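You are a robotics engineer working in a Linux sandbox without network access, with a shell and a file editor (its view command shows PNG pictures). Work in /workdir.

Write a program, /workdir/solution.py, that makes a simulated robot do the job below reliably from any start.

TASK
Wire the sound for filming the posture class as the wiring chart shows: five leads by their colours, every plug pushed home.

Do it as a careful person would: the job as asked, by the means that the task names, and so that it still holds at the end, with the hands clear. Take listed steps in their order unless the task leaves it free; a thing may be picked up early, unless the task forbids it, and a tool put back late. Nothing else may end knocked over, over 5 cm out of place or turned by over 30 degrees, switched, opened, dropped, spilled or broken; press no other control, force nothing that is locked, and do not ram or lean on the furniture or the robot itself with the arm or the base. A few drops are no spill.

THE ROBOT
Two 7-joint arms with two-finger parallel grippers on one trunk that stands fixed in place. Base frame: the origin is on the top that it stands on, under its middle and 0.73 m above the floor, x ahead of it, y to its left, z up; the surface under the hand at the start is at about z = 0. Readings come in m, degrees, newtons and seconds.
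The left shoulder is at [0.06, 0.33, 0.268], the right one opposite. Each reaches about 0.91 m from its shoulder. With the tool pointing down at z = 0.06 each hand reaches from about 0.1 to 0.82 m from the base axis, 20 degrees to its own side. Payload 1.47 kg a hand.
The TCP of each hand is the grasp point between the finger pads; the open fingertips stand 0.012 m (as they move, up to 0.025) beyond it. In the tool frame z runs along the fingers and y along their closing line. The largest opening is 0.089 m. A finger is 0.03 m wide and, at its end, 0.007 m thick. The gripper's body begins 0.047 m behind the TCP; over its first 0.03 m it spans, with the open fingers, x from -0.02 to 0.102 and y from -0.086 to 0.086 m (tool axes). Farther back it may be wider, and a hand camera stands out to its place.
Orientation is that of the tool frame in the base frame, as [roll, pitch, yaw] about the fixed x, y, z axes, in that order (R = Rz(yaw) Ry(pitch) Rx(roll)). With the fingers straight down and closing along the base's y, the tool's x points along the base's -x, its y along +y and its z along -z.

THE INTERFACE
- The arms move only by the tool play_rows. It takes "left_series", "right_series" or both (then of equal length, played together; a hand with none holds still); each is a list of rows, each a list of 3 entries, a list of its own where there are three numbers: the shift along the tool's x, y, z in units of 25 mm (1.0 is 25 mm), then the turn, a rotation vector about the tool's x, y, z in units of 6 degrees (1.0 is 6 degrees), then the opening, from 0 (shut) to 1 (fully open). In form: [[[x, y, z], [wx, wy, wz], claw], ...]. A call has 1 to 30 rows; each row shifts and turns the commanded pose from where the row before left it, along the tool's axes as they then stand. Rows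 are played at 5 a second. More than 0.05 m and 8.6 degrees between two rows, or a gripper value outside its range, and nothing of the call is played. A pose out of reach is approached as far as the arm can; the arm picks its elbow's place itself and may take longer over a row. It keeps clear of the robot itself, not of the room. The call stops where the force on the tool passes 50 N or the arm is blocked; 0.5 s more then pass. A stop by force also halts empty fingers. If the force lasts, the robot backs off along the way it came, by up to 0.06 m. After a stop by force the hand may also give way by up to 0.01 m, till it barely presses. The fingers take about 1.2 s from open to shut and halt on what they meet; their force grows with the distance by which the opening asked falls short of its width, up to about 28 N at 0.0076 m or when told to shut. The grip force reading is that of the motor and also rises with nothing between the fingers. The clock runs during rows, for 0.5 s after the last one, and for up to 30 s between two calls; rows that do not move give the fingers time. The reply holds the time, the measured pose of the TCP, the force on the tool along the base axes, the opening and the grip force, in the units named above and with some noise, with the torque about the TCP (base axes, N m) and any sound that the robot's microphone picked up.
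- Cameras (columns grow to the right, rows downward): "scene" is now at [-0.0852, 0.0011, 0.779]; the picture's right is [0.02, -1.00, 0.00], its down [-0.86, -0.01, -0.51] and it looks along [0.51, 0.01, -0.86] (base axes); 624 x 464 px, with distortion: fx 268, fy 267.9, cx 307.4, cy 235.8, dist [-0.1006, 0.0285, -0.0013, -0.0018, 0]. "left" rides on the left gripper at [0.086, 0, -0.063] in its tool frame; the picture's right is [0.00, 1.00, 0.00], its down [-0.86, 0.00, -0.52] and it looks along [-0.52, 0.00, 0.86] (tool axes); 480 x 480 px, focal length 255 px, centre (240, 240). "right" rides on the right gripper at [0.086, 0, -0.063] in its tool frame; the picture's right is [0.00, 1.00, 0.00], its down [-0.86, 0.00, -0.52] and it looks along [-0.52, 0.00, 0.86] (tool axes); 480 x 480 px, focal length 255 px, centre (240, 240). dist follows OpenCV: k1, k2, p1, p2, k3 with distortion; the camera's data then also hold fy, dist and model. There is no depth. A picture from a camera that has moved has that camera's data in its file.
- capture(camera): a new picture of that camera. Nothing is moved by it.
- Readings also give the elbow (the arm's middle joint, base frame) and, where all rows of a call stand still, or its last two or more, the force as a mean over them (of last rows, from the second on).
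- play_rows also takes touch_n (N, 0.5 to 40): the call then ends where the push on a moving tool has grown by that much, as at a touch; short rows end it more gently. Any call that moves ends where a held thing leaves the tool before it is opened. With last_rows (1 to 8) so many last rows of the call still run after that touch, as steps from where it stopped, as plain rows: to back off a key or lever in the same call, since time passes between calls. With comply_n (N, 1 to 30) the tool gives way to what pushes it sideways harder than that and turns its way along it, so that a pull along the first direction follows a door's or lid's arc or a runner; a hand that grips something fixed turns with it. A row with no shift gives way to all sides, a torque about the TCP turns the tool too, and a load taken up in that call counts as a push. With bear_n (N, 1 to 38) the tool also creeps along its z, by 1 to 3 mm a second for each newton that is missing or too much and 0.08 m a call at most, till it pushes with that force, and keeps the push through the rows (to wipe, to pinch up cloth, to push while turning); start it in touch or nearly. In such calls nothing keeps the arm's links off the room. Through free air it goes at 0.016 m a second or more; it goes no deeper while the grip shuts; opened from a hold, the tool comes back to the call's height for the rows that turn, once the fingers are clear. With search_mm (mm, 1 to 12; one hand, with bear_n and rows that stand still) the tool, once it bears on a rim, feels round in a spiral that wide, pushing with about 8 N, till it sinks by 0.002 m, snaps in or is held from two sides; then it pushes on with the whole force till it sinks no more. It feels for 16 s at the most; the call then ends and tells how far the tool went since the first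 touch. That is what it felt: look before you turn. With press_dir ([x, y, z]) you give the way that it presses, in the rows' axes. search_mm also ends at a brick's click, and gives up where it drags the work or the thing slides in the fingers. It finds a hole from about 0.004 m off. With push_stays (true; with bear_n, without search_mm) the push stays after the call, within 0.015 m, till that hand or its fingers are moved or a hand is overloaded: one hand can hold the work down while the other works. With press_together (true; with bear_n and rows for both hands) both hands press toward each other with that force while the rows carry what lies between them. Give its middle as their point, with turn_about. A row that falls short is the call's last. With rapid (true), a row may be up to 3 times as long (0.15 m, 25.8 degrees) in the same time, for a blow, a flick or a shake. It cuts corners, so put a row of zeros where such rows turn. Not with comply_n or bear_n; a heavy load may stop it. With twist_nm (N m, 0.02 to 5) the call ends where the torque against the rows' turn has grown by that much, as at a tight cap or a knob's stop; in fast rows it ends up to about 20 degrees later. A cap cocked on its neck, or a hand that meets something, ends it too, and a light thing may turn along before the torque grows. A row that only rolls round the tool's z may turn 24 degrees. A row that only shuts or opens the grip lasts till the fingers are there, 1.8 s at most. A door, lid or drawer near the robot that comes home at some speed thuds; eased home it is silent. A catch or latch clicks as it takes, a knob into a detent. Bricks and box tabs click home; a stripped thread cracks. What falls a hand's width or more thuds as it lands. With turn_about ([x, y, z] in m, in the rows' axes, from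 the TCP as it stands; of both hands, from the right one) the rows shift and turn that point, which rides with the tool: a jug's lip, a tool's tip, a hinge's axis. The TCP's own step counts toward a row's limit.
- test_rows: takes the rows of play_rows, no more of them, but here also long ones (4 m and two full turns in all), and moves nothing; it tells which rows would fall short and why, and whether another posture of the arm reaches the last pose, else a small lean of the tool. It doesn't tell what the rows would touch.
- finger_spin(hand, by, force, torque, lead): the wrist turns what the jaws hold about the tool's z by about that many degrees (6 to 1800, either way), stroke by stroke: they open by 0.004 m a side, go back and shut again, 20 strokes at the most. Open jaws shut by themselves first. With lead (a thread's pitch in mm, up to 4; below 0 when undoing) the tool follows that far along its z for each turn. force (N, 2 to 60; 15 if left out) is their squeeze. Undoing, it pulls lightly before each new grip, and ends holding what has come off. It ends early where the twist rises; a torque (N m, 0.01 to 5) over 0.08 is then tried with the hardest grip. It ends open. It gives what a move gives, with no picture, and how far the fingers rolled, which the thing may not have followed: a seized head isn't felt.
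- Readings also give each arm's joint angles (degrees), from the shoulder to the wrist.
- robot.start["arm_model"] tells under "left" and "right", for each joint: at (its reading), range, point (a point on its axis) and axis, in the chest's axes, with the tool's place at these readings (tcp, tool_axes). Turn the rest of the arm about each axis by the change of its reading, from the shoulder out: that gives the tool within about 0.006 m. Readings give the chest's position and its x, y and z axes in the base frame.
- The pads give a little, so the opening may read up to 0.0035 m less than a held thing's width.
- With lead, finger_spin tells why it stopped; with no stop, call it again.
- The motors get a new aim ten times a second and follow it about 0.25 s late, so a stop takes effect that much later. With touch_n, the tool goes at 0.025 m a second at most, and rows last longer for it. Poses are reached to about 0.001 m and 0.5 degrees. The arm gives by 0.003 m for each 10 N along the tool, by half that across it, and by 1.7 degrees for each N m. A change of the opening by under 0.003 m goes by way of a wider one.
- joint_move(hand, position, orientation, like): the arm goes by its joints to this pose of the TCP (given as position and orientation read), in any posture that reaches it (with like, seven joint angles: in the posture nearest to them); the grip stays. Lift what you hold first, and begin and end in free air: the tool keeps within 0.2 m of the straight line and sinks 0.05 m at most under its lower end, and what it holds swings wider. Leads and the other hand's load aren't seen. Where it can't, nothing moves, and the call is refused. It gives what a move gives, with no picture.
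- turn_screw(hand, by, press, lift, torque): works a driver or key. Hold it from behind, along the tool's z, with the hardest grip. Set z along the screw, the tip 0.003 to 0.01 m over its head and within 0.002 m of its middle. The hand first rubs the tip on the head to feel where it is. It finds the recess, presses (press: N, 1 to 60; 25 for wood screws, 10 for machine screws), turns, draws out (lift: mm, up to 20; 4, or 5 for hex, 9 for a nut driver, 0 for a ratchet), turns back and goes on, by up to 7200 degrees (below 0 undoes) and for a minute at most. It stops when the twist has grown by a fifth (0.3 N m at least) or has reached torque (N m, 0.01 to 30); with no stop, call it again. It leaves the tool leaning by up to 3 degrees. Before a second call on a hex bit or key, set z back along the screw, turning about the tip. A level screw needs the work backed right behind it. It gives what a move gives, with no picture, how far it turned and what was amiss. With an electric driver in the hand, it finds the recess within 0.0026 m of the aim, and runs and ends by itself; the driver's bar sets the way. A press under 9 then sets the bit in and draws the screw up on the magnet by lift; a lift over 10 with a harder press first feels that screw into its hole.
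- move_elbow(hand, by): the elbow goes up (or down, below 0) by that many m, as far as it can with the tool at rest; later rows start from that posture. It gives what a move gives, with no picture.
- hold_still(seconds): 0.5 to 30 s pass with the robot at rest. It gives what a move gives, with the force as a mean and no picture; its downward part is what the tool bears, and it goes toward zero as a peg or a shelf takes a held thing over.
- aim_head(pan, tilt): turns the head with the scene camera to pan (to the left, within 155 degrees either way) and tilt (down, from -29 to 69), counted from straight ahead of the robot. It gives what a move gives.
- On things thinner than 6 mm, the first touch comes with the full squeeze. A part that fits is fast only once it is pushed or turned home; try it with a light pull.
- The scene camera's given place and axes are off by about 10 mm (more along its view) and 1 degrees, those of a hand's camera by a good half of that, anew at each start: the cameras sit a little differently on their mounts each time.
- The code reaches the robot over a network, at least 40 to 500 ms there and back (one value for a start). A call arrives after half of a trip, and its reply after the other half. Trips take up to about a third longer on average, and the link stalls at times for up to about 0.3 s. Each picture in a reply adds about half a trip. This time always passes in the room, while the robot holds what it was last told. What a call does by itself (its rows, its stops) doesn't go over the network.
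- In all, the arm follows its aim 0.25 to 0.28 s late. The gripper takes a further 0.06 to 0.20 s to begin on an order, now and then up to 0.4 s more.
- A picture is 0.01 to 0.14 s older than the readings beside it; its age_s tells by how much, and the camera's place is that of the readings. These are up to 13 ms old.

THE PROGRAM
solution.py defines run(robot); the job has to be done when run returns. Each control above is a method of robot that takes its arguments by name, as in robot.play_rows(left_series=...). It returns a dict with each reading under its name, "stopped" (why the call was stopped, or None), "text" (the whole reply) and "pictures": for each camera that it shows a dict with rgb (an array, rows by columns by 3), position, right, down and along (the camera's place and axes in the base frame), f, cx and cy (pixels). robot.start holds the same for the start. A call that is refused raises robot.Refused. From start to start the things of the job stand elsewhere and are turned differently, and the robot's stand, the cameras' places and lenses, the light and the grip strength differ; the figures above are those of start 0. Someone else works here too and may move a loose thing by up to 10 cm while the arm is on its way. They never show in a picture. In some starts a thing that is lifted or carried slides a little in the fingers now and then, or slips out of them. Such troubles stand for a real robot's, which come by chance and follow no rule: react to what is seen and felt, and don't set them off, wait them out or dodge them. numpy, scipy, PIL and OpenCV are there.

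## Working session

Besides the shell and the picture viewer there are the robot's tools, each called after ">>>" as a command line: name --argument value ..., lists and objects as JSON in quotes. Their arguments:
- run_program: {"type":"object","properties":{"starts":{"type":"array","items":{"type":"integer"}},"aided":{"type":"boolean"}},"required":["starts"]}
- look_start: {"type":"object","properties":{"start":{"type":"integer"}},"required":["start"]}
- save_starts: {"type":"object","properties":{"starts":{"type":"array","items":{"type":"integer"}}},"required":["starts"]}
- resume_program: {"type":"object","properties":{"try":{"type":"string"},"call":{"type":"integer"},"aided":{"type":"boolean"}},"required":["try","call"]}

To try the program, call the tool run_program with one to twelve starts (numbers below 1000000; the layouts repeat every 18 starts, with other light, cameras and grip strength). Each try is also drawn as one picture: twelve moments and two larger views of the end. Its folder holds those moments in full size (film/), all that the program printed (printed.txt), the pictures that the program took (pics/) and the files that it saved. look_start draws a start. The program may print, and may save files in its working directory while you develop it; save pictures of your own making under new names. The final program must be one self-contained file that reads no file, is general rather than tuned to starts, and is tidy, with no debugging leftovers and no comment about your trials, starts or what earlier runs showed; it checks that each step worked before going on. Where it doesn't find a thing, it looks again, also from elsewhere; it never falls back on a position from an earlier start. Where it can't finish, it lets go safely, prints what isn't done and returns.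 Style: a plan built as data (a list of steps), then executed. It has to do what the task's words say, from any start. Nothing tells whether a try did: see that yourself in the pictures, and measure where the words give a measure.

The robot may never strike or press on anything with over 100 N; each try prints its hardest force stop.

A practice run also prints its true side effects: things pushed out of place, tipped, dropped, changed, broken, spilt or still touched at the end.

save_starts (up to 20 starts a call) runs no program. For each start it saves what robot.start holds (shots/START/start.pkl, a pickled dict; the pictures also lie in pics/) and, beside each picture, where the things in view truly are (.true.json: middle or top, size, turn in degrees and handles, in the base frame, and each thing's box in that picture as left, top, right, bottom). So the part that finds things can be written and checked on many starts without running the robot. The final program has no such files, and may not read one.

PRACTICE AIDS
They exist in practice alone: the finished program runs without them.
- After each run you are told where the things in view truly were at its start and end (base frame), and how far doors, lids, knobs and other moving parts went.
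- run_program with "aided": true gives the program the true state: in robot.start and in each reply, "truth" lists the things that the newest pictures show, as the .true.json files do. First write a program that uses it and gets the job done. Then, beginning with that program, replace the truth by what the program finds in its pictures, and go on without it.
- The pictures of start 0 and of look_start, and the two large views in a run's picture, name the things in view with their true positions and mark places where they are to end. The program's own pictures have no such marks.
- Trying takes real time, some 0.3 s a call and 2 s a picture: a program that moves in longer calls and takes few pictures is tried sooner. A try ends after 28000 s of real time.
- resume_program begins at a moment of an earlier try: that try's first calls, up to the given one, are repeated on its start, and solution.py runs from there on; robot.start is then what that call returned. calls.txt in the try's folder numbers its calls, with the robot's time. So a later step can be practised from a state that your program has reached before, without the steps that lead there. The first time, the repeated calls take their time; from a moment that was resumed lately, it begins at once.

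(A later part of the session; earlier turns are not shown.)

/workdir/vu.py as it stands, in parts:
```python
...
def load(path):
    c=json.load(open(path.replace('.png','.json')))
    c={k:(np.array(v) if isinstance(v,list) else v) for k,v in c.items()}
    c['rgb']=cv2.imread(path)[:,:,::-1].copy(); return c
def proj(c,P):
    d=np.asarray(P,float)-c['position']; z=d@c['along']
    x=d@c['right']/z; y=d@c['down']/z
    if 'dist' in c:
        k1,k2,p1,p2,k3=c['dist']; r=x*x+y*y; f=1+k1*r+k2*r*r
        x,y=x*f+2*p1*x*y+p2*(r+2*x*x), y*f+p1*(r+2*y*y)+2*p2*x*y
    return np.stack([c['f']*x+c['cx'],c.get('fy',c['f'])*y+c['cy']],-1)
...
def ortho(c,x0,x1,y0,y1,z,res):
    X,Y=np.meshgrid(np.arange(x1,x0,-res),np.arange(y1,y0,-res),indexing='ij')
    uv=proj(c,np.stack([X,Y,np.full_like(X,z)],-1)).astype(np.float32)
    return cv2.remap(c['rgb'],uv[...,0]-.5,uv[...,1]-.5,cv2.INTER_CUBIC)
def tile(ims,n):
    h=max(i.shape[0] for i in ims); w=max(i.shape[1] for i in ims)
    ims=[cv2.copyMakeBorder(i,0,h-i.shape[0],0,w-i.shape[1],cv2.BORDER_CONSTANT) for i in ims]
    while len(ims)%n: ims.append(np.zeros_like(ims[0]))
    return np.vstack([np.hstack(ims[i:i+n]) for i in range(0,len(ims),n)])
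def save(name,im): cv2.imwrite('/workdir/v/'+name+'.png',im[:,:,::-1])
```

View /workdir/v/a.png

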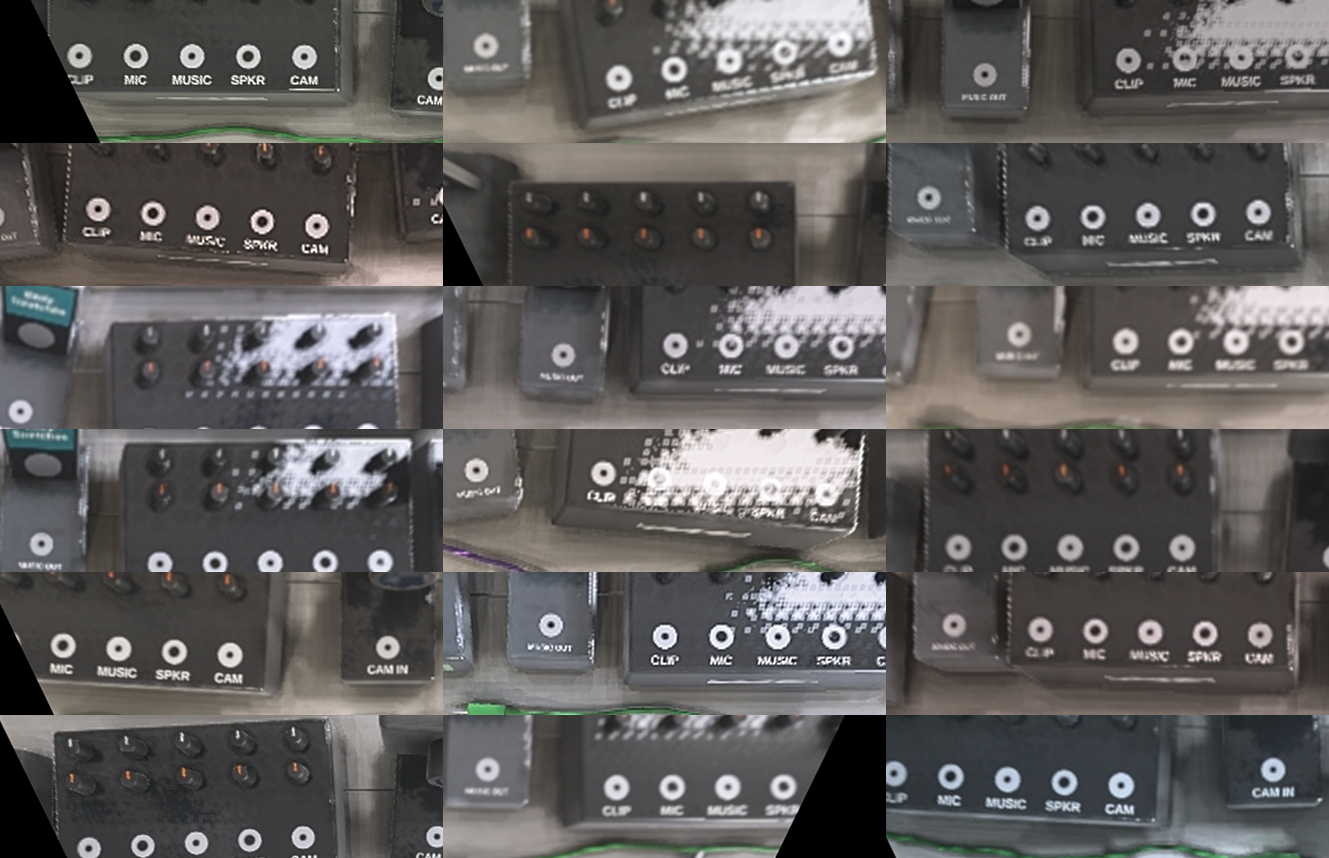

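```bash
cd /workdir && cat > t1.py <<'EOF'
from vu import *
import glob
from scipy.optimize import least_squares
from scipy.spatial.transform import Rotation as Rot
def rings(c,z=0.04,res=0.0005):
    x0,x1,y0,y1=0.33,0.6,-0.45,0.45
    im=ortho(c,x0,x1,y0,y1,z,res).astype(np.float32).mean(2)
    out=[]
    best=np.full(im.shape,-1.,np.float32)
    for ro in (0.007,0.008,0.009,0.0105):
      for ri in (0.27,0.42):
        n=int(ro*1.4/res); Y,X=np.mgrid[-n:n+1,-n:n+1]*res; r=np.hypot(X,Y)
        t=(np.clip((ro-r)/res/2+.5,0,1)*np.clip((r-ri*ro)/res/2+.5,0,1)).astype(np.float32)
        m=cv2.matchTemplate(im,t,cv2.TM_CCOEFF_NORMED)
        m=np.pad(m,n); best=np.maximum(best,m)
    mx=cv2.dilate(best,np.ones((21,21)))
    for i,j in zip(*np.nonzero((best==mx)&(best>0.8))):
        di=.5*(best[i-1,j]-best[i+1,j])/(best[i-1,j]-2*best[i,j]+best[i+1,j])
        dj=.5*(best[i,j-1]-best[i,j+1])/(best[i,j-1]-2*best[i,j]+best[i,j+1])
        P=np.array([x1-(i+di)*res,y1-(j+dj)*res,z]); out.append((P,proj(c,P),best[i,j]))
    return out
fs=[f for f in sorted(glob.glob('runs/002_start0/pics/*.png')) if 'scene' not in f]
pts=[];obs=[]
for f in fs:
    c=load(f if '000_' not in f else f.replace('runs/002_start0','shots/0')); h=int('right' in f)
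    for P,uv,s in rings(c):
        k=[i for i,q in enumerate(pts) if np.linalg.norm(q-P)<0.02]
        if not k: pts.append(P);k=[len(pts)-1]
        obs.append((c,h,k[0],uv)); print(f[-13:],k,P.round(4),round(s,2))
def cal(c,x):
    M=np.stack([c['right'],c['down'],c['along']],1); M2=M@Rot.from_rotvec(x[3:]).as_matrix()
    return dict(c,position=c['position']+M@x[:3],right=M2[:,0],down=M2[:,1],along=M2[:,2])
def res(x):
    r=[(proj(cal(c,x[6*h:6*h+6]),x[12+3*k:15+3*k])-uv)/0.3 for c,h,k,uv in obs]
    return np.concatenate(r+[x[:12]/np.tile([.005]*3+[.01]*3,2),(x[14::3]-0.04)/0.05])
s=least_squares(res,np.r_[np.zeros(12),np.ravel(pts)],loss='soft_l1')
print(s.x[:12].round(4).reshape(2,6)); print(s.x[12:].reshape(-1,3).round(4)); print((res(s.x)[:2*len(obs)]*.3).round(1))
print(np.sqrt(np.diag(np.linalg.inv(s.jac.T@s.jac))).round(4))
EOF
python3 t1.py
```

```text
/000_left.png [0] [ 0.56   -0.2975  0.04  ] 1.0
/000_left.png [1] [ 0.5205 -0.2855  0.04  ] 0.91
/000_left.png [2] [ 0.4719 -0.2815  0.04  ] 0.88
/000_left.png [3] [ 0.469  -0.2555  0.04  ] 1.0
/000_left.png [3] [ 0.4691 -0.2575  0.04  ] 1.0
/000_left.png [2, 3] [ 0.4685 -0.274   0.04  ] 0.88
/000_left.png [2] [ 0.4675 -0.2815  0.04  ] 0.88
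/000_left.png [2, 3] [ 0.4649 -0.2666  0.04  ] 0.96
/000_left.png [2, 3] [ 0.463 -0.274  0.04 ] 1.0
/000_left.png [2] [ 0.4599 -0.2739  0.04  ] 1.0
/000_left.png [2] [ 0.46 -0.28  0.04] 1.0
/000_left.png [3] [ 0.4594 -0.2555  0.04  ] 1.0
/000_left.png [3] [ 0.4555 -0.2575  0.04  ] 1.0
/000_left.png [4] [ 0.4309 -0.255   0.04  ] 1.0
/000_left.png [5] [0.4243 0.2367 0.04  ] 0.95
/000_left.png [6] [0.4223 0.1455 0.04  ] 0.96
/000_left.png [7] [0.42   0.0568 0.04  ] 0.96
/000_left.png [8] [0.4202 0.0173 0.04  ] 0.86
/000_left.png [4] [ 0.4175 -0.2525  0.04  ] 1.0
/000_left.png [9] [ 0.4049 -0.2546  0.04  ] 1.0
/000_left.png [9] [ 0.3984 -0.251   0.04  ] 0.82
/000_left.png [9] [ 0.3985 -0.252   0.04  ] 0.82
/000_left.png [10] [0.384  0.3374 0.04  ] 0.95
000_right.png [11] [0.5    0.1485 0.04  ] 1.0
000_right.png [11] [0.4965 0.155  0.04  ] 1.0
000_right.png [11] [0.4951 0.1485 0.04  ] 1.0
000_right.png [11] [0.4916 0.155  0.04  ] 1.0
000_right.png [11] [0.4905 0.1415 0.04  ] 1.0
000_right.png [11] [0.489  0.1435 0.04  ] 1.0
000_right.png [11] [0.4875 0.1435 0.04  ] 1.0
000_right.png [11] [0.4865 0.155  0.04  ] 1.0
000_right.png [12] [ 0.4825 -0.3122  0.04  ] 0.84
000_right.png [11] [0.4816 0.1415 0.04  ] 0.9
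000_right.png [13] [0.4786 0.1475 0.04  ] 0.8
000_right.png [13] [0.4775 0.155  0.04  ] 1.0
000_right.png [13] [0.4698 0.155  0.04  ] 1.0
000_right.png [14] [0.461  0.1285 0.04  ] 1.0
000_right.png [14] [0.46   0.1285 0.04  ] 1.0
000_right.png [14] [0.4577 0.1285 0.04  ] 1.0
000_right.png [15] [   nan 0.1285 0.04  ] 1.0
000_right.png [14] [0.4572 0.1285 0.04  ] 1.0
000_right.png [14] [0.4518 0.1265 0.04  ] 1.0
000_right.png [14] [0.4502 0.1245 0.04  ] 1.0
000_right.png [14] [0.45   0.1285 0.04  ] 1.0
000_right.png [14] [0.4502 0.1245 0.04  ] 1.0
000_right.png [14] [0.4488 0.1265 0.04  ] 1.0
000_right.png [14] [0.449  0.1245 0.04  ] 1.0
000_right.png [16] [   nan 0.1265 0.04  ] 1.0
000_right.png [14] [0.4482 0.1265 0.04  ] 1.0
000_right.png [14] [0.448  0.1245 0.04  ] 1.0
000_right.png [14] [0.4465 0.1245 0.04  ] 1.0
000_right.png [14] [0.4454 0.1287 0.04  ] 1.0
000_right.png [14] [0.4445 0.1245 0.04  ] 1.0
000_right.png [14] [0.444  0.1235 0.04  ] 1.0
000_right.png [14] [0.4425 0.1265 0.04  ] 1.0
000_right.png [14] [0.4415 0.1285 0.04  ] 1.0
000_right.png [14] [0.4415 0.1245 0.04  ] 1.0
000_right.png [17] [0.4408 0.1235 0.04  ] 1.0
000_right.png [17] [0.4388 0.1265 0.04  ] 1.0
000_right.png [17] [0.4389 0.1235 0.04  ] 1.0
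000_right.png [17] [0.4374 0.1285 0.04  ] 1.0
000_right.png [17] [0.4374 0.1235 0.04  ] 1.0
000_right.png [17] [0.435  0.1287 0.04  ] 1.0
000_right.png [6, 17] [0.4325 0.1285 0.04  ] 1.0
000_right.png [17] [0.432  0.1235 0.04  ] 1.0
000_right.png [17] [0.431  0.1265 0.04  ] 1.0
000_right.png [17] [0.4303 0.1245 0.04  ] 1.0
000_right.png [6, 17] [0.4283 0.1265 0.04  ] 1.0
000_right.png [17] [0.4285 0.1245 0.04  ] 1.0
000_right.png [6, 17] [0.4272 0.1285 0.04  ] 1.0
000_right.png [6, 17] [0.4272 0.1265 0.04  ] 1.0
000_right.png [17] [0.4275 0.1235 0.04  ] 1.0
000_right.png [6, 17] [0.4272 0.1285 0.04  ] 1.0
000_right.png [6, 17] [0.4272 0.1265 0.04  ] 1.0
000_right.png [17] [0.4265 0.1235 0.04  ] 1.0
000_right.png [6, 17] [0.4242 0.1265 0.04  ] 1.0
000_right.png [6, 17] [0.4242 0.1265 0.04  ] 1.0
000_right.png [6, 17] [0.423  0.1285 0.04  ] 1.0
000_right.png [17] [0.421  0.1245 0.04  ] 1.0
000_right.png [7] [0.4212 0.0746 0.04  ] 0.95
000_right.png [8] [0.4211 0.0352 0.04  ] 0.93
000_right.png [18] [ 0.4209 -0.0041  0.04  ] 0.94
000_right.png [19] [ 0.4207 -0.0435  0.04  ] 0.93
000_right.png [20] [ 0.4205 -0.0828  0.04  ] 0.95
000_right.png [6] [0.4198 0.1285 0.04  ] 1.0
000_right.png [21] [0.419  0.1245 0.04  ] 1.0
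000_right.png [6, 21] [0.4178 0.1285 0.04  ] 1.0
000_right.png [6, 21] [0.4178 0.1265 0.04  ] 1.0
000_right.png [21] [0.4178 0.1245 0.04  ] 1.0
000_right.png [6, 21] [0.4178 0.1287 0.04  ] 1.0
000_right.png [6, 21] [0.4157 0.1285 0.04  ] 1.0
000_right.png [6, 21] [0.4157 0.1287 0.04  ] 1.0
000_right.png [21] [0.4148 0.1265 0.04  ] 1.0
000_right.png [6, 21] [0.414  0.1287 0.04  ] 1.0
000_right.png [21] [0.4142 0.1265 0.04  ] 1.0
000_right.png [21] [0.4123 0.1265 0.04  ] 1.0
000_right.png [21] [0.412  0.1245 0.04  ] 1.0
000_right.png [21] [0.4117 0.1285 0.04  ] 1.0
000_right.png [21] [0.4117 0.1265 0.04  ] 1.0
000_right.png [21] [0.41   0.1235 0.04  ] 1.0
000_right.png [21] [0.409  0.1285 0.04  ] 1.0
000_right.png [21] [0.4083 0.1245 0.04  ] 1.0
000_right.png [21] [0.4082 0.1235 0.04  ] 1.0
000_right.png [21] [0.408  0.1265 0.04  ] 1.0
000_right.png [21] [0.4082 0.1235 0.04  ] 1.0
000_right.png [21] [0.4067 0.1265 0.04  ] 1.0
000_right.png [22] [   nan 0.1265 0.04  ] 1.0
000_right.png [21] [0.4062 0.1265 0.04  ] 1.0
000_right.png [21] [0.4057 0.1245 0.04  ] 1.0
000_right.png [21] [0.4057 0.1245 0.04  ] 1.0
000_right.png [23] [ 0.4053 -0.1771  0.04  ] 0.98
000_right.png [21] [0.4037 0.1265 0.04  ] 1.0
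000_right.png [21] [0.4035 0.1287 0.04  ] 1.0
000_right.png [21] [0.4037 0.1265 0.04  ] 1.0
000_right.png [21] [0.4035 0.1245 0.04  ] 1.0
000_right.png [21] [0.4027 0.1265 0.04  ] 1.0
000_right.png [21] [0.4017 0.1285 0.04  ] 1.0
000_right.png [21] [0.4017 0.1285 0.04  ] 1.0
000_right.png [21] [0.4012 0.1245 0.04  ] 1.0
000_right.png [21] [0.3998 0.1245 0.04  ] 1.0
000_right.png [21] [0.3993 0.1265 0.04  ] 1.0
000_right.png [24] [0.3988 0.1285 0.04  ] 1.0
000_right.png [24] [0.3985 0.1235 0.04  ] 1.0
000_right.png [24] [0.398  0.1245 0.04  ] 1.0
000_right.png [24] [0.3967 0.1265 0.04  ] 1.0
000_right.png [24] [0.397  0.1235 0.04  ] 1.0
000_right.png [24] [0.3967 0.1265 0.04  ] 1.0
000_right.png [24] [0.3955 0.1285 0.04  ] 1.0
000_right.png [24] [0.395  0.1265 0.04  ] 1.0
000_right.png [24] [0.3945 0.1245 0.04  ] 1.0
000_right.png [24] [0.3937 0.1285 0.04  ] 1.0
000_right.png [24] [0.394  0.1235 0.04  ] 1.0
000_right.png [25] [   nan 0.1285 0.04  ] 1.0
000_right.png [24] [0.3932 0.1285 0.04  ] 1.0
000_right.png [24] [0.3932 0.1265 0.04  ] 1.0
000_right.png [24] [0.3927 0.1245 0.04  ] 1.0
000_right.png [26] [   nan 0.1245 0.04  ] 1.0
000_right.png [24] [0.392  0.1285 0.04  ] 1.0
000_right.png [24] [0.3922 0.1245 0.04  ] 1.0
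000_right.png [24] [0.392  0.1235 0.04  ] 1.0
000_right.png [24] [0.3902 0.1265 0.04  ] 1.0
000_right.png [27] [   nan 0.1265 0.04  ] 1.0
000_right.png [24] [0.3898 0.1245 0.04  ] 1.0
000_right.png [24] [0.3902 0.1235 0.04  ] 1.0
000_right.png [24] [0.3898 0.1265 0.04  ] 1.0
000_right.png [24] [0.3898 0.1245 0.04  ] 1.0
000_right.png [24] [0.3885 0.1265 0.04  ] 1.0
000_right.png [24] [0.3875 0.1265 0.04  ] 1.0
000_right.png [24] [0.3858 0.1265 0.04  ] 1.0
000_right.png [24] [0.3862 0.1235 0.04  ] 1.0
000_right.png [24] [0.3852 0.1265 0.04  ] 1.0
000_right.png [24] [0.3847 0.1245 0.04  ] 1.0
000_right.png [24] [0.3848 0.1245 0.04  ] 1.0
000_right.png [24] [0.384  0.1235 0.04  ] 1.0
000_right.png [24] [0.3832 0.1245 0.04  ] 1.0
000_right.png [24] [0.3832 0.1245 0.04  ] 1.0
000_right.png [24] [0.382  0.1245 0.04  ] 1.0
000_right.png [24] [0.3815 0.1285 0.04  ] 1.0
000_right.png [24] [0.3807 0.1285 0.04  ] 1.0
000_right.png [24] [0.3805 0.1265 0.04  ] 1.0
000_right.png [24] [0.3795 0.1285 0.04  ] 1.0
000_right.png [24] [0.3792 0.1265 0.04  ] 1.0
000_right.png [28] [0.3787 0.1235 0.04  ] 1.0
000_right.png [28] [0.3775 0.1285 0.04  ] 1.0
000_right.png [28] [0.3773 0.1265 0.04  ] 1.0
000_right.png [28] [0.3775 0.1245 0.04  ] 1.0
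000_right.png [28] [0.3765 0.1265 0.04  ] 1.0
000_right.png [28] [0.3765 0.1245 0.04  ] 1.0
000_right.png [28] [0.3765 0.1235 0.04  ] 1.0
000_right.png [28] [0.3753 0.1287 0.04  ] 1.0
000_right.png [28] [0.3742 0.1285 0.04  ] 1.0
000_right.png [28] [0.3742 0.1285 0.04  ] 1.0
000_right.png [28] [0.3735 0.1245 0.04  ] 1.0
000_right.png [28] [0.3713 0.1287 0.04  ] 1.0
000_right.png [28] [0.3712 0.1245 0.04  ] 1.0
000_right.png [29] [   nan 0.1245 0.04  ] 1.0
000_right.png [28] [0.3707 0.1245 0.04  ] 1.0
000_right.png [28] [0.3707 0.1235 0.04  ] 1.0
000_right.png [28] [0.368  0.1235 0.04  ] 1.0
000_right.png [28] [0.3667 0.1235 0.04  ] 1.0
000_right.png [28] [0.3666 0.1245 0.04  ] 1.0
000_right.png [28] [0.3667 0.1235 0.04  ] 1.0
000_right.png [28] [0.366  0.1265 0.04  ] 1.0
000_right.png [28] [0.3637 0.1245 0.04  ] 1.0
000_right.png [28] [0.3637 0.1245 0.04  ] 1.0
000_right.png [28] [0.3624 0.1265 0.04  ] 1.0
000_right.png [28] [0.3625 0.1235 0.04  ] 1.0
000_right.png [28] [0.3613 0.1265 0.04  ] 1.0
000_right.png [28] [0.3602 0.1245 0.04  ] 1.0
000_right.png [30] [   nan 0.1245 0.04  ] 1.0
000_right.png [28] [0.3598 0.1245 0.04  ] 1.0
000_right.png [31] [0.3588 0.1265 0.04  ] 1.0
000_right.png [31] [0.3588 0.1265 0.04  ] 1.0
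000_right.png [31] [0.3576 0.1285 0.04  ] 1.0
000_right.png [31] [0.3575 0.1235 0.04  ] 1.0
000_right.png [31] [0.3559 0.1265 0.04  ] 1.0
000_right.png [31] [0.3556 0.1245 0.04  ] 1.0
000_right.png [31] [0.3535 0.1235 0.04  ] 1.0
000_right.png [31] [0.352  0.1235 0.04  ] 1.0
000_right.png [31] [0.3504 0.1235 0.04  ] 1.0
000_right.png [31] [0.3492 0.1285 0.04  ] 1.0
000_right.png [31] [0.3492 0.1245 0.04  ] 1.0
000_right.png [32] [ 0.3474 -0.4228  0.04  ] 1.0
000_right.png [32] [ 0.3473 -0.4275  0.04  ] 1.0
000_right.png [31] [0.3462 0.1265 0.04  ] 1.0
000_right.png [31] [0.3447 0.1265 0.04  ] 1.0
000_right.png [31] [0.3442 0.1285 0.04  ] 1.0
000_right.png [31] [0.3447 0.1265 0.04  ] 1.0
000_right.png [31] [0.3442 0.1285 0.04  ] 1.0
000_right.png [31] [0.3435 0.1245 0.04  ] 1.0
000_right.png [31] [0.343  0.1285 0.04  ] 1.0
000_right.png [31] [0.343  0.1265 0.04  ] 1.0
000_right.png [31] [0.343  0.1235 0.04  ] 1.0
000_right.png [32] [ 0.342  -0.4228  0.04  ] 1.0
/003_left.png [5] [0.4244 0.2385 0.04  ] 0.96
/003_left.png [19] [ 0.4214 -0.0544  0.04  ] 0.96
/003_left.png [18] [ 0.421  -0.0149  0.04  ] 0.97
/003_left.png [8] [0.4207 0.0246 0.04  ] 0.95
/003_left.png [7] [0.4202 0.0641 0.04  ] 0.96
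/006_left.png [33] [ 0.579  -0.2265  0.04  ] 0.87
/006_left.png [34] [ 0.4955 -0.22    0.04  ] 0.85
/006_left.png [34] [ 0.4925 -0.2124  0.04  ] 1.0
/006_left.png [34] [ 0.489  -0.2045  0.04  ] 1.0
/006_left.png [34] [ 0.4859 -0.2215  0.04  ] 0.85
/006_left.png [34] [ 0.4843 -0.224   0.04  ] 0.85
/006_left.png [34] [ 0.4845 -0.225   0.04  ] 0.85
/006_left.png [34] [ 0.483  -0.2209  0.04  ] 0.85
/006_left.png [34] [ 0.4829 -0.222   0.04  ] 0.85
/006_left.png [34] [ 0.4828 -0.224   0.04  ] 0.85
/006_left.png [34] [ 0.4825 -0.2201  0.04  ] 0.85
/006_left.png [34] [ 0.4826 -0.223   0.04  ] 0.85
/006_left.png [34] [ 0.4823 -0.225   0.04  ] 0.85
/006_left.png [34] [ 0.481  -0.2115  0.04  ] 0.98
/006_left.png [35] [ 0.479  -0.2045  0.04  ] 0.82
/006_left.png [34, 35] [ 0.479  -0.2205  0.04  ] 0.85
/006_left.png [34, 35] [ 0.4769 -0.222   0.04  ] 0.85
/006_left.png [34, 35] [ 0.4768 -0.224   0.04  ] 0.85
/006_left.png [34, 35] [ 0.4761 -0.2205  0.04  ] 0.85
/006_left.png [34] [ 0.4762 -0.225   0.04  ] 0.85
/006_left.png [35] [ 0.475  -0.2201  0.04  ] 0.85
/006_left.png [35] [ 0.475 -0.224  0.04 ] 0.85
/006_left.png [35] [ 0.4735 -0.223   0.04  ] 0.85
/006_left.png [36] [ 0.4734 -0.225   0.04  ] 0.85
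/006_left.png [35, 36] [ 0.473  -0.2165  0.04  ] 0.85
/006_left.png [35, 36] [ 0.4726 -0.222   0.04  ] 0.85
/006_left.png [35, 36] [ 0.4725 -0.223   0.04  ] 0.85
/006_left.png [36] [ 0.4726 -0.225   0.04  ] 0.85
/006_left.png [36] [ 0.4708 -0.224   0.04  ] 0.85
/006_left.png [36] [ 0.4707 -0.223   0.04  ] 0.85
/006_left.png [36] [ 0.4708 -0.224   0.04  ] 0.85
/006_left.png [35, 36] [ 0.4696 -0.2205  0.04  ] 0.85
/006_left.png [35, 36] [ 0.4696 -0.222   0.04  ] 0.85
/006_left.png [37] [0.455 0.192 0.04 ] 1.0
/006_left.png [37] [0.4505 0.1915 0.04  ] 1.0
/006_left.png [37] [0.4495 0.192  0.04  ] 1.0
/006_left.png [37] [0.4485 0.192  0.04  ] 1.0
/006_left.png [37] [0.4458 0.192  0.04  ] 1.0
/006_left.png [37] [0.4458 0.192  0.04  ] 1.0
/006_left.png [37] [0.4425 0.1915 0.04  ] 1.0
/006_left.png [37] [0.4405 0.192  0.04  ] 1.0
/006_left.png [37] [0.4395 0.1918 0.04  ] 1.0
/006_left.png [37] [0.4395 0.1918 0.04  ] 1.0
/006_left.png [37] [0.436 0.192 0.04 ] 1.0
/006_left.png [18] [ 0.4229 -0.0157  0.04  ] 0.98
/006_left.png [8] [0.4225 0.0254 0.04  ] 0.98
/006_left.png [38] [0.422  0.1885 0.04  ] 0.85
/006_left.png [38] [0.422  0.1875 0.04  ] 0.85
/006_left.png [7] [0.4221 0.0663 0.04  ] 0.97
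/006_left.png [6, 21] [0.4215 0.1428 0.04  ] 0.96
/006_left.png [38] [0.421  0.1885 0.04  ] 0.85
/006_left.png [38] [0.4198 0.1885 0.04  ] 0.85
/006_left.png [38] [0.4198 0.1885 0.04  ] 0.85
/006_left.png [38] [0.412  0.1875 0.04  ] 0.85
/006_left.png [38] [0.4107 0.1885 0.04  ] 0.85
/006_left.png [38] [0.4107 0.1885 0.04  ] 0.85
/006_left.png [38] [0.406  0.1885 0.04  ] 0.85
/006_left.png [38] [0.406  0.1875 0.04  ] 0.85
/006_left.png [38] [0.4035 0.1885 0.04  ] 0.85
/006_left.png [39] [0.3955 0.1875 0.04  ] 0.85
/006_left.png [39] [0.3902 0.1885 0.04  ] 0.85
/006_left.png [39] [0.3902 0.1885 0.04  ] 0.85
/006_left.png [39] [0.387  0.1885 0.04  ] 0.85
/006_left.png [39] [0.386  0.1885 0.04  ] 0.85
/006_left.png [39] [0.385  0.1875 0.04  ] 0.85
/006_left.png [39] [0.3835 0.1875 0.04  ] 0.85
/006_left.png [39] [0.382  0.1885 0.04  ] 0.85
/006_left.png [39] [0.3809 0.177  0.04  ] 1.0
/006_left.png [39] [0.377  0.1875 0.04  ] 0.85
/006_left.png [40] [0.375  0.1695 0.04  ] 0.93
/006_left.png [40] [0.3725 0.1697 0.04  ] 0.93
/006_left.png [40] [0.372 0.175 0.04 ] 1.0
/006_left.png [40] [0.3715 0.1695 0.04  ] 0.93
/006_left.png [40] [0.37   0.1695 0.04  ] 0.93
/006_left.png [40] [0.365 0.175 0.04 ] 1.0
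/006_left.png [40] [0.364 0.177 0.04 ] 1.0
/006_left.png [40] [0.3634 0.168  0.04  ] 1.0
/006_left.png [40] [0.3613 0.177  0.04  ] 1.0
/006_left.png [40] [0.3595 0.175  0.04  ] 1.0
/006_left.png [40] [0.3594 0.17   0.04  ] 1.0
/006_left.png [40] [0.3574 0.177  0.04  ] 1.0
/006_left.png [40] [0.3572 0.175  0.04  ] 1.0
/006_left.png [40] [0.3576 0.169  0.04  ] 1.0
/006_left.png [40] [0.3572 0.175  0.04  ] 1.0
/006_left.png [40] [0.3565 0.168  0.04  ] 1.0
/006_left.png [40] [0.3555 0.168  0.04  ] 1.0
/006_left.png [41] [0.3525 0.168  0.04  ] 1.0
/006_left.png [42] [ 0.351  -0.1904  0.04  ] 1.0
/006_left.png [41] [0.3504 0.175  0.04  ] 1.0
/006_left.png [42] [ 0.3495 -0.1795  0.04  ] 1.0
/006_left.png [43] [ 0.349  -0.1701  0.04  ] 1.0
< truncated lines 311-953 >
...1.0
018_right.png [87, 89] [0.5105 0.3545 0.04  ] 1.0
018_right.png [88] [ 0.5105 -0.3362  0.04  ] 1.0
018_right.png [88] [ 0.5095 -0.3561  0.04  ] 1.0
018_right.png [87, 89] [0.5082 0.351  0.04  ] 1.0
018_right.png [89] [0.5082 0.344  0.04  ] 1.0
018_right.png [88] [ 0.5075 -0.3343  0.04  ] 1.0
018_right.png [88] [ 0.5074 -0.3377  0.04  ] 1.0
018_right.png [89] [0.5064 0.3415 0.04  ] 1.0
018_right.png [89] [0.5062 0.344  0.04  ] 1.0
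018_right.png [89] [0.5054 0.3465 0.04  ] 1.0
018_right.png [88] [ 0.5055 -0.329   0.04  ] 1.0
018_right.png [88] [ 0.5055 -0.333   0.04  ] 1.0
018_right.png [88] [ 0.5055 -0.3343  0.04  ] 1.0
018_right.png [88] [ 0.5054 -0.3342  0.04  ] 1.0
018_right.png [88] [ 0.5055 -0.3445  0.04  ] 1.0
018_right.png [89] [0.505 0.344 0.04 ] 1.0
018_right.png [88] [ 0.5046 -0.3405  0.04  ] 1.0
018_right.png [88] [ 0.502  -0.3343  0.04  ] 1.0
018_right.png [90] [0.501 0.37  0.04 ] 1.0
018_right.png [89] [0.4985 0.344  0.04  ] 1.0
018_right.png [88] [ 0.4975 -0.3342  0.04  ] 1.0
018_right.png [89] [0.4962 0.3415 0.04  ] 1.0
018_right.png [89] [0.4956 0.344  0.04  ] 1.0
018_right.png [89] [0.4945 0.351  0.04  ] 1.0
018_right.png [90] [0.4939 0.37   0.04  ] 0.98
018_right.png [89] [0.493  0.3415 0.04  ] 1.0
018_right.png [12] [ 0.4928 -0.3175  0.04  ] 1.0
018_right.png [12] [ 0.4925 -0.321   0.04  ] 1.0
018_right.png [12] [ 0.4925 -0.327   0.04  ] 1.0
018_right.png [12] [ 0.4925 -0.3282  0.04  ] 1.0
018_right.png [91] [0.4925    nan 0.04  ] 1.0
018_right.png [12] [ 0.4926 -0.3288  0.04  ] 1.0
018_right.png [12] [ 0.4914 -0.3192  0.04  ] 1.0
018_right.png [12] [ 0.4914 -0.3192  0.04  ] 1.0
018_right.png [12] [ 0.4914 -0.321   0.04  ] 1.0
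018_right.png [90] [0.4905 0.353  0.04  ] 1.0
018_right.png [92] [0.4905 0.327  0.04  ] 0.85
018_right.png [92] [0.49   0.3465 0.04  ] 1.0
018_right.png [93] [0.4879 0.351  0.04  ] 1.0
018_right.png [90, 93] [0.487 0.37  0.04 ] 0.9
018_right.png [93] [0.4871 0.353  0.04  ] 1.0
018_right.png [92] [0.487 0.327 0.04 ] 0.85
018_right.png [92, 93] [0.4853 0.344  0.04  ] 1.0
018_right.png [12] [ 0.4854 -0.3215  0.04  ] 1.0
018_right.png [92] [0.4848 0.325  0.04  ] 0.85
018_right.png [93] [0.4845 0.3465 0.04  ] 1.0
018_right.png [93] [0.4838 0.3575 0.04  ] 1.0
018_right.png [92] [0.4837 0.327  0.04  ] 0.85
018_right.png [12] [ 0.4832 -0.3118  0.04  ] 1.0
018_right.png [12] [ 0.4832 -0.3118  0.04  ] 1.0
018_right.png [12] [ 0.4832 -0.317   0.04  ] 1.0
018_right.png [12] [ 0.4822 -0.3091  0.04  ] 1.0
018_right.png [12] [ 0.4822 -0.311   0.04  ] 1.0
018_right.png [12] [ 0.4823 -0.3132  0.04  ] 1.0
018_right.png [12] [ 0.4823 -0.315   0.04  ] 1.0
018_right.png [12] [ 0.4824 -0.319   0.04  ] 1.0
018_right.png [12] [ 0.4822 -0.3092  0.04  ] 1.0
018_right.png [12] [ 0.4822 -0.3112  0.04  ] 1.0
018_right.png [12] [ 0.482  -0.3112  0.04  ] 1.0
018_right.png [12] [ 0.4821 -0.3141  0.04  ] 1.0
018_right.png [92] [0.4805 0.325  0.04  ] 0.85
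018_right.png [92] [0.48  0.327 0.04 ] 0.85
018_right.png [92] [0.48  0.319 0.04 ] 1.0
018_right.png [92] [0.477 0.325 0.04 ] 0.85
018_right.png [92] [0.4758 0.319  0.04  ] 1.0
018_right.png [92] [0.4758 0.319  0.04  ] 1.0
018_right.png [92] [0.4747 0.327  0.04  ] 0.85
018_right.png [92] [0.4745 0.319  0.04  ] 1.0
018_right.png [92] [0.4735 0.325  0.04  ] 0.85
018_right.png [92] [0.4732 0.319  0.04  ] 1.0
018_right.png [92] [0.4712 0.327  0.04  ] 0.85
018_right.png [94] [  nan 0.327 0.04 ] 0.85
018_right.png [95] [  nan 0.327 0.04 ] 0.85
018_right.png [96] [0.4705 0.319  0.04  ] 1.0
018_right.png [97] [  nan 0.327 0.04 ] 0.85
018_right.png [96] [0.47  0.325 0.04 ] 0.85
018_right.png [96] [0.4698 0.327  0.04  ] 0.85
018_right.png [96] [0.468 0.327 0.04 ] 0.85
018_right.png [96] [0.4665 0.325  0.04  ] 0.85
018_right.png [96] [0.466 0.327 0.04 ] 0.85
018_right.png [96] [0.4658 0.319  0.04  ] 1.0
018_right.png [96] [0.4658 0.319  0.04  ] 1.0
018_right.png [96] [0.4647 0.319  0.04  ] 1.0
018_right.png [96] [0.4638 0.327  0.04  ] 0.85
018_right.png [96] [0.4638 0.327  0.04  ] 0.85
018_right.png [96] [0.4635 0.325  0.04  ] 0.85
018_right.png [96] [0.4623 0.319  0.04  ] 1.0
018_right.png [96] [0.4618 0.325  0.04  ] 0.85
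018_right.png [96] [0.4617 0.319  0.04  ] 1.0
018_right.png [96] [0.4603 0.325  0.04  ] 0.85
018_right.png [96] [0.4605 0.319  0.04  ] 1.0
018_right.png [96] [0.4585 0.327  0.04  ] 0.85
018_right.png [96] [0.4585 0.325  0.04  ] 0.85
018_right.png [96] [0.4575 0.325  0.04  ] 0.85
018_right.png [96] [0.4575 0.319  0.04  ] 1.0
018_right.png [96] [0.456 0.325 0.04 ] 0.85
018_right.png [96] [0.4557 0.327  0.04  ] 0.85
018_right.png [96] [0.4543 0.319  0.04  ] 1.0
018_right.png [96] [0.4535 0.319  0.04  ] 1.0
018_right.png [96] [0.4528 0.327  0.04  ] 0.85
018_right.png [96] [0.4518 0.325  0.04  ] 0.85
018_right.png [98] [0.451 0.327 0.04 ] 0.85
018_right.png [98] [0.45  0.327 0.04 ] 0.85
018_right.png [98] [0.4495 0.319  0.04  ] 1.0
018_right.png [98] [0.449 0.327 0.04 ] 0.85
018_right.png [98] [0.448 0.327 0.04 ] 0.85
018_right.png [98] [0.4477 0.319  0.04  ] 1.0
018_right.png [99] [  nan 0.319 0.04 ] 1.0
018_right.png [98] [0.4468 0.327  0.04  ] 0.85
018_right.png [98] [0.447 0.325 0.04 ] 0.85
018_right.png [98] [0.4472 0.319  0.04  ] 1.0
018_right.png [98] [0.4432 0.327  0.04  ] 0.85
018_right.png [98] [0.4426 0.319  0.04  ] 1.0
018_right.png [98] [0.442 0.327 0.04 ] 0.85
018_right.png [98] [0.4394 0.319  0.04  ] 1.0
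018_right.png [98] [0.4352 0.325  0.04  ] 1.0
018_right.png [98] [0.432  0.3235 0.04  ] 1.0
018_right.png [100] [0.426 0.327 0.04 ] 0.85
018_right.png [100] [0.4259 0.325  0.04  ] 0.85
018_right.png [7] [0.4257 0.0696 0.04  ] 0.96
018_right.png [8] [0.4254 0.0295 0.04  ] 0.95
018_right.png [100] [0.425 0.319 0.04 ] 1.0
018_right.png [18, 63] [ 0.4252 -0.0105  0.04  ] 0.96
018_right.png [19] [ 0.4251 -0.0505  0.04  ] 0.95
018_right.png [20] [ 0.4249 -0.0905  0.04  ] 0.94
018_right.png [100] [0.4228 0.327  0.04  ] 0.85
018_right.png [6] [0.4221 0.1479 0.04  ] 0.95
018_right.png [100] [0.4203 0.325  0.04  ] 0.85
018_right.png [100] [0.42  0.319 0.04 ] 1.0
018_right.png [100] [0.4184 0.325  0.04  ] 0.85
018_right.png [100] [0.4164 0.327  0.04  ] 0.85
018_right.png [100] [0.4165 0.325  0.04  ] 0.85
018_right.png [100] [0.415 0.327 0.04 ] 0.85
018_right.png [100] [0.4108 0.3235 0.04  ] 0.85
018_right.png [101] [0.4054 0.319  0.04  ] 1.0
018_right.png [101] [0.4041 0.319  0.04  ] 1.0
018_right.png [101] [0.403 0.325 0.04 ] 1.0
018_right.png [10, 101] [0.3976 0.325  0.04  ] 1.0
018_right.png [10, 101] [0.3972 0.3235 0.04  ] 1.0
018_right.png [10, 101] [0.3901 0.319  0.04  ] 1.0
018_right.png [10, 101] [0.3895 0.325  0.04  ] 1.0
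018_right.png [10, 101] [0.3869 0.319  0.04  ] 1.0
020_right.png [102] [ 0.587  -0.4356  0.04  ] 1.0
020_right.png [102] [ 0.5865 -0.4345  0.04  ] 1.0
020_right.png [102] [ 0.5865 -0.4359  0.04  ] 1.0
020_right.png [102] [ 0.584 -0.436  0.04 ] 1.0
020_right.png [102] [ 0.5835 -0.4356  0.04  ] 1.0
020_right.png [102] [ 0.582  -0.4295  0.04  ] 1.0
020_right.png [102] [ 0.5818 -0.436   0.04  ] 1.0
020_right.png [102] [ 0.5818 -0.436   0.04  ] 1.0
020_right.png [102] [ 0.5805 -0.4275  0.04  ] 1.0
020_right.png [102] [ 0.5795 -0.437   0.04  ] 1.0
020_right.png [102] [ 0.5767 -0.4325  0.04  ] 1.0
020_right.png [102] [ 0.5765 -0.4359  0.04  ] 1.0
020_right.png [102] [ 0.575  -0.4328  0.04  ] 1.0
020_right.png [102] [ 0.5752 -0.436   0.04  ] 1.0
020_right.png [103] [ 0.5722 -0.4212  0.04  ] 1.0
020_right.png [104] [0.572   nan 0.04 ] 1.0
020_right.png [103] [ 0.5721 -0.4218  0.04  ] 1.0
020_right.png [103] [ 0.5695 -0.4249  0.04  ] 1.0
020_right.png [103] [ 0.5688 -0.4195  0.04  ] 1.0
020_right.png [103] [ 0.5682 -0.423   0.04  ] 1.0
020_right.png [103] [ 0.5685 -0.4249  0.04  ] 1.0
020_right.png [103] [ 0.5681 -0.422   0.04  ] 1.0
020_right.png [103] [ 0.5682 -0.423   0.04  ] 1.0
020_right.png [103] [ 0.567 -0.423  0.04 ] 1.0
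020_right.png [103] [ 0.5665 -0.4175  0.04  ] 1.0
020_right.png [103] [ 0.5665 -0.4197  0.04  ] 1.0
020_right.png [103] [ 0.5666 -0.4214  0.04  ] 1.0
020_right.png [103] [ 0.565  -0.4157  0.04  ] 1.0
020_right.png [103] [ 0.565  -0.4158  0.04  ] 1.0
020_right.png [103] [ 0.5652 -0.4192  0.04  ] 1.0
020_right.png [103] [ 0.565  -0.4192  0.04  ] 1.0
020_right.png [103] [ 0.5636 -0.4186  0.04  ] 1.0
020_right.png [103] [ 0.5635 -0.4207  0.04  ] 1.0
020_right.png [103] [ 0.5626 -0.419   0.04  ] 1.0
020_right.png [103] [ 0.5626 -0.4207  0.04  ] 1.0
020_right.png [103] [ 0.556  -0.4235  0.04  ] 1.0
020_right.png [105] [ 0.5522 -0.4236  0.04  ] 1.0
020_right.png [105] [ 0.5522 -0.4155  0.04  ] 1.0
020_right.png [105] [ 0.5522 -0.4234  0.04  ] 1.0
020_right.png [105] [ 0.552  -0.4341  0.04  ] 0.85
020_right.png [105] [ 0.5489 -0.414   0.04  ] 1.0
020_right.png [105] [ 0.549  -0.4345  0.04  ] 0.85
020_right.png [105] [ 0.548  -0.4143  0.04  ] 1.0
020_right.png [105] [ 0.547  -0.4132  0.04  ] 1.0
020_right.png [105] [ 0.547  -0.4175  0.04  ] 1.0
020_right.png [105] [ 0.5445 -0.4065  0.04  ] 1.0
020_right.png [105] [ 0.544  -0.4262  0.04  ] 0.98
020_right.png [105] [ 0.544  -0.4269  0.04  ] 0.98
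020_right.png [105] [ 0.5439 -0.434   0.04  ] 0.85
020_right.png [106] [ 0.543  -0.4055  0.04  ] 1.0
020_right.png [105, 106] [ 0.543  -0.4139  0.04  ] 1.0
020_right.png [105, 106] [ 0.542  -0.4069  0.04  ] 1.0
020_right.png [106] [ 0.541 -0.398  0.04 ] 1.0
020_right.png [105, 106] [ 0.5385 -0.42    0.04  ] 0.98
020_right.png [105, 106] [ 0.5384 -0.4218  0.04  ] 0.98
020_right.png [105, 106] [ 0.5384 -0.4218  0.04  ] 0.98
020_right.png [105] [ 0.5383 -0.4271  0.04  ] 0.98
020_right.png [105, 106] [ 0.5369 -0.4131  0.04  ] 0.95
020_right.png [106] [ 0.5365 -0.4065  0.04  ] 1.0
020_right.png [105, 106] [ 0.536  -0.4144  0.04  ] 0.95
020_right.png [107] [ 0.5349 -0.4344  0.04  ] 1.0
020_right.png [106] [ 0.5345 -0.3995  0.04  ] 1.0
020_right.png [106] [ 0.5331 -0.4039  0.04  ] 1.0
020_right.png [106] [ 0.531 -0.4    0.04 ] 1.0
020_right.png [106] [ 0.5284 -0.3969  0.04  ] 1.0
020_right.png [106] [ 0.5283 -0.401   0.04  ] 1.0
020_right.png [106] [ 0.528  -0.4055  0.04  ] 1.0
020_right.png [107] [ 0.5279 -0.434   0.04  ] 0.82
020_right.png [107] [ 0.5275 -0.4201  0.04  ] 0.85
020_right.png [107] [ 0.5277 -0.4215  0.04  ] 0.85
020_right.png [107] [ 0.5277 -0.427   0.04  ] 1.0
020_right.png [106] [ 0.527 -0.406  0.04 ] 1.0
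020_right.png [108] [ 0.5259 -0.3905  0.04  ] 1.0
020_right.png [108] [ 0.5247 -0.3904  0.04  ] 1.0
020_right.png [108] [ 0.525  -0.3945  0.04  ] 1.0
020_right.png [108] [ 0.5247 -0.3904  0.04  ] 1.0
020_right.png [109] [0.5115 0.274  0.04  ] 1.0
020_right.png [109] [0.5085 0.275  0.04  ] 1.0
020_right.png [109] [0.5041 0.273  0.04  ] 1.0
020_right.png [109] [0.5016 0.273  0.04  ] 1.0
020_right.png [109] [0.501 0.274 0.04 ] 1.0
020_right.png [110] [0.4915 0.2985 0.04  ] 0.96
020_right.png [111] [0.491 0.275 0.04 ] 1.0
020_right.png [110, 111] [0.4885 0.293  0.04  ] 1.0
020_right.png [111] [0.487 0.269 0.04 ] 1.0
020_right.png [111] [0.4855 0.275  0.04  ] 1.0
020_right.png [111] [0.4834 0.269  0.04  ] 1.0
020_right.png [110, 111] [0.483 0.293 0.04 ] 1.0
020_right.png [111] [0.4822 0.273  0.04  ] 1.0
020_right.png [110] [0.4818 0.293  0.04  ] 1.0
020_right.png [111] [0.4822 0.273  0.04  ] 1.0
020_right.png [110] [0.4813 0.3005 0.04  ] 1.0
020_right.png [110] [0.4818 0.293  0.04  ] 1.0
020_right.png [110] [0.4812 0.3004 0.04  ] 1.0
020_right.png [110] [0.4805 0.3009 0.04  ] 1.0
020_right.png [110] [0.4805 0.293  0.04  ] 1.0
020_right.png [110] [0.4798 0.3    0.04  ] 1.0
020_right.png [111] [0.4798 0.273  0.04  ] 1.0
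020_right.png [110] [0.4798 0.3    0.04  ] 1.0
020_right.png [111] [0.4792 0.275  0.04  ] 1.0
020_right.png [110] [0.4782 0.293  0.04  ] 1.0
020_right.png [111] [0.4779 0.275  0.04  ] 1.0
020_right.png [110] [0.4771 0.2985 0.04  ] 1.0
020_right.png [110] [0.477 0.293 0.04 ] 1.0
020_right.png [96, 110] [0.4758 0.301  0.04  ] 1.0
020_right.png [96, 110] [0.4756 0.3001 0.04  ] 1.0
020_right.png [96, 110] [0.4748 0.3005 0.04  ] 1.0
020_right.png [96, 110] [0.4748 0.3006 0.04  ] 1.0
020_right.png [96, 110] [0.474 0.3   0.04 ] 1.0
020_right.png [112] [ 0.474  -0.3575  0.04  ] 1.0
020_right.png [96, 110] [0.4718 0.3009 0.04  ] 1.0
020_right.png [96, 110] [0.4718 0.3009 0.04  ] 1.0
020_right.png [96] [0.4704 0.3009 0.04  ] 1.0
020_right.png [113] [0.4703 0.0451 0.04  ] 0.81
020_right.png [114] [0.4694 0.2985 0.04  ] 1.0
020_right.png [114] [0.4695 0.293  0.04  ] 1.0
020_right.png [51] [ 0.4696 -0.0018  0.04  ] 0.86
020_right.png [115] [ 0.4697 -0.0484  0.04  ] 0.83
020_right.png [116] [ 0.4681 -0.0952  0.04  ] 0.86
020_right.png [114] [0.4588 0.2965 0.04  ] 1.0
020_right.png [114] [0.455  0.2985 0.04  ] 1.0
020_right.png [114] [0.455 0.293 0.04 ] 1.0
020_right.png [117] [ 0.4505 -0.3185  0.04  ] 1.0
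020_right.png [118] [ 0.4479 -0.34    0.04  ] 0.87
020_right.png [117, 118] [ 0.4475 -0.3275  0.04  ] 1.0
020_right.png [117] [ 0.446 -0.318  0.04 ] 1.0
020_right.png [117] [ 0.4435 -0.3145  0.04  ] 1.0
020_right.png [117, 118] [ 0.4435 -0.327   0.04  ] 1.0
020_right.png [117] [ 0.4425 -0.3149  0.04  ] 1.0
020_right.png [117, 118] [ 0.441  -0.3239  0.04  ] 1.0
020_right.png [119] [0.4397 0.2965 0.04  ] 0.93
020_right.png [117] [ 0.4395 -0.311   0.04  ] 1.0
020_right.png [117] [ 0.4356 -0.3235  0.04  ] 0.87
020_right.png [117, 118] [ 0.4356 -0.3285  0.04  ] 0.87
020_right.png [117, 118] [ 0.4356 -0.3294  0.04  ] 0.87
020_right.png [119] [0.4321 0.2965 0.04  ] 1.0
020_right.png [120] [0.4298 0.271  0.04  ] 0.87
020_right.png [119] [0.4259 0.2965 0.04  ] 1.0
020_right.png [119] [0.4237 0.2965 0.04  ] 1.0
020_right.png [119] [0.422  0.2965 0.04  ] 1.0
020_right.png [120] [0.422 0.271 0.04 ] 0.86
020_right.png [121] [0.4127 0.293  0.04  ] 0.94
020_right.png [121] [0.4114 0.2985 0.04  ] 0.99
020_right.png [121] [0.4071 0.293  0.04  ] 1.0
020_right.png [121] [0.4046 0.2985 0.04  ] 0.91
020_right.png [122] [0.3939 0.3001 0.04  ] 1.0
020_right.png [122] [0.3903 0.301  0.04  ] 1.0
020_right.png [122] [0.3861 0.3005 0.04  ] 1.0
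020_right.png [122] [0.385 0.301 0.04 ] 1.0
020_right.png [122] [0.3838 0.3005 0.04  ] 1.0
020_right.png [122] [0.3838 0.3005 0.04  ] 1.0
020_right.png [122] [0.3822 0.3005 0.04  ] 1.0
020_right.png [122] [0.3822 0.3005 0.04  ] 1.0
020_right.png [122] [0.3805 0.3008 0.04  ] 1.0
020_right.png [122] [0.3805 0.3002 0.04  ] 1.0
020_right.png [123] [ 0.3797 -0.1624  0.04  ] 0.85
020_right.png [122] [0.3782 0.301  0.04  ] 1.0
020_right.png [122] [0.3781 0.3    0.04  ] 1.0
020_right.png [124] [0.378 0.274 0.04 ] 0.86/workdir/t1.py:18: RuntimeWarning: invalid value encountered in scalar divide
  di=.5*(best[i-1,j]-best[i+1,j])/(best[i-1,j]-2*best[i,j]+best[i+1,j])
/workdir/t1.py:19: RuntimeWarning: invalid value encountered in scalar divide
  dj=.5*(best[i,j-1]-best[i,j+1])/(best[i,j-1]-2*best[i,j]+best[i,j+1])
Traceback (most recent call last):
  File "/workdir/t1.py", line 36, in <module>
    s=least_squares(res,np.r_[np.zeros(12),np.ravel(pts)],loss='soft_l1')
ValueError: Initial guess is outside of provided bounds
```

```bash
cd /workdir && sed -i 's/    mx=cv2.dilate/    sd=np.sqrt(np.maximum(cv2.blur(im*im,(31,31))-cv2.blur(im,(31,31))**2,0)); best[sd<12]=0\n    mx=cv2.dilate/; s/best>0.8)/best>0.88)/; s/; print(f\[-13:\].*//' t1.py && python3 t1.py 2>&1 | tail -40
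```

```text
[[ 0.0025 -0.002   0.0028 -0.0014  0.0043  0.0075]
 [-0.0015 -0.0017 -0.0004  0.002   0.0014 -0.0057]]
[[ 0.4243  0.241   0.0389]
 [ 0.4242  0.1501  0.0327]
 [ 0.4149  0.0645  0.0486]
 [ 0.3834  0.3396  0.0432]
 [ 0.4149  0.0264  0.0487]
 [ 0.4149 -0.0116  0.0488]
 [ 0.4149 -0.0496  0.0489]
 [ 0.4151 -0.0877  0.0489]
 [ 0.4049 -0.1787  0.0311]]
[ 0.1  0.   0.   0.   0.1  0.1  0.1 -0.   0.   0.  -0.  -0.  -0.  -0.1
 -0.  -0.1 -0.1 -0.   0.  -0.   0.  -0.1 -0.1  0.1 -0.1  0.1 -0.1  0.1
 -0.1  0.1  0.1 -0.   0.1 -0.   0.  -0.1 -0.  -0.2 -0.1  0.1 -0.   0.1
  0.   0.1  0.  -0.2 -0.1 -0.1  0.   0.  -0.   0.  -0.   0.  -0.   0.
 -0.   0.   0.1 -0.   0.  -0.   0.   0.1]
[0.004  0.001  0.0006 0.001  0.001  0.0009 0.004  0.0012 0.0008 0.0032
 0.0032 0.002  0.0011 0.004  0.0008 0.001  0.004  0.0008 0.0011 0.004
 0.0008 0.001  0.004  0.001  0.0011 0.004  0.0008 0.0011 0.004  0.0008
 0.0011 0.004  0.0009 0.0011 0.004  0.0009 0.0013 0.004  0.0022]
```

```bash
cd /workdir && python3 -c "
from vu import *
from scipy.spatial.transform import Rotation as Rot
def cal(c,x):
    M=np.stack([c['right'],c['down'],c['along']],1); M2=M@Rot.from_rotvec(x[3:]).as_matrix()
    return dict(c,position=c['position']+M@x[:3],right=M2[:,0],down=M2[:,1],along=M2[:,2])
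c=cal(load('runs/002_start0/pics/010_left.png'),np.array([ 0.0025,-0.002,0.0028,-0.0014,0.0043,0.0075]))
im=ortho(c,0.21,0.32,0.20,0.40,0.007,0.000125)
for k in range(0,1600,80): im[:12,k]=0; im[k%880,:12]=0
save('a',im)
"
```

```text
(no output)
```

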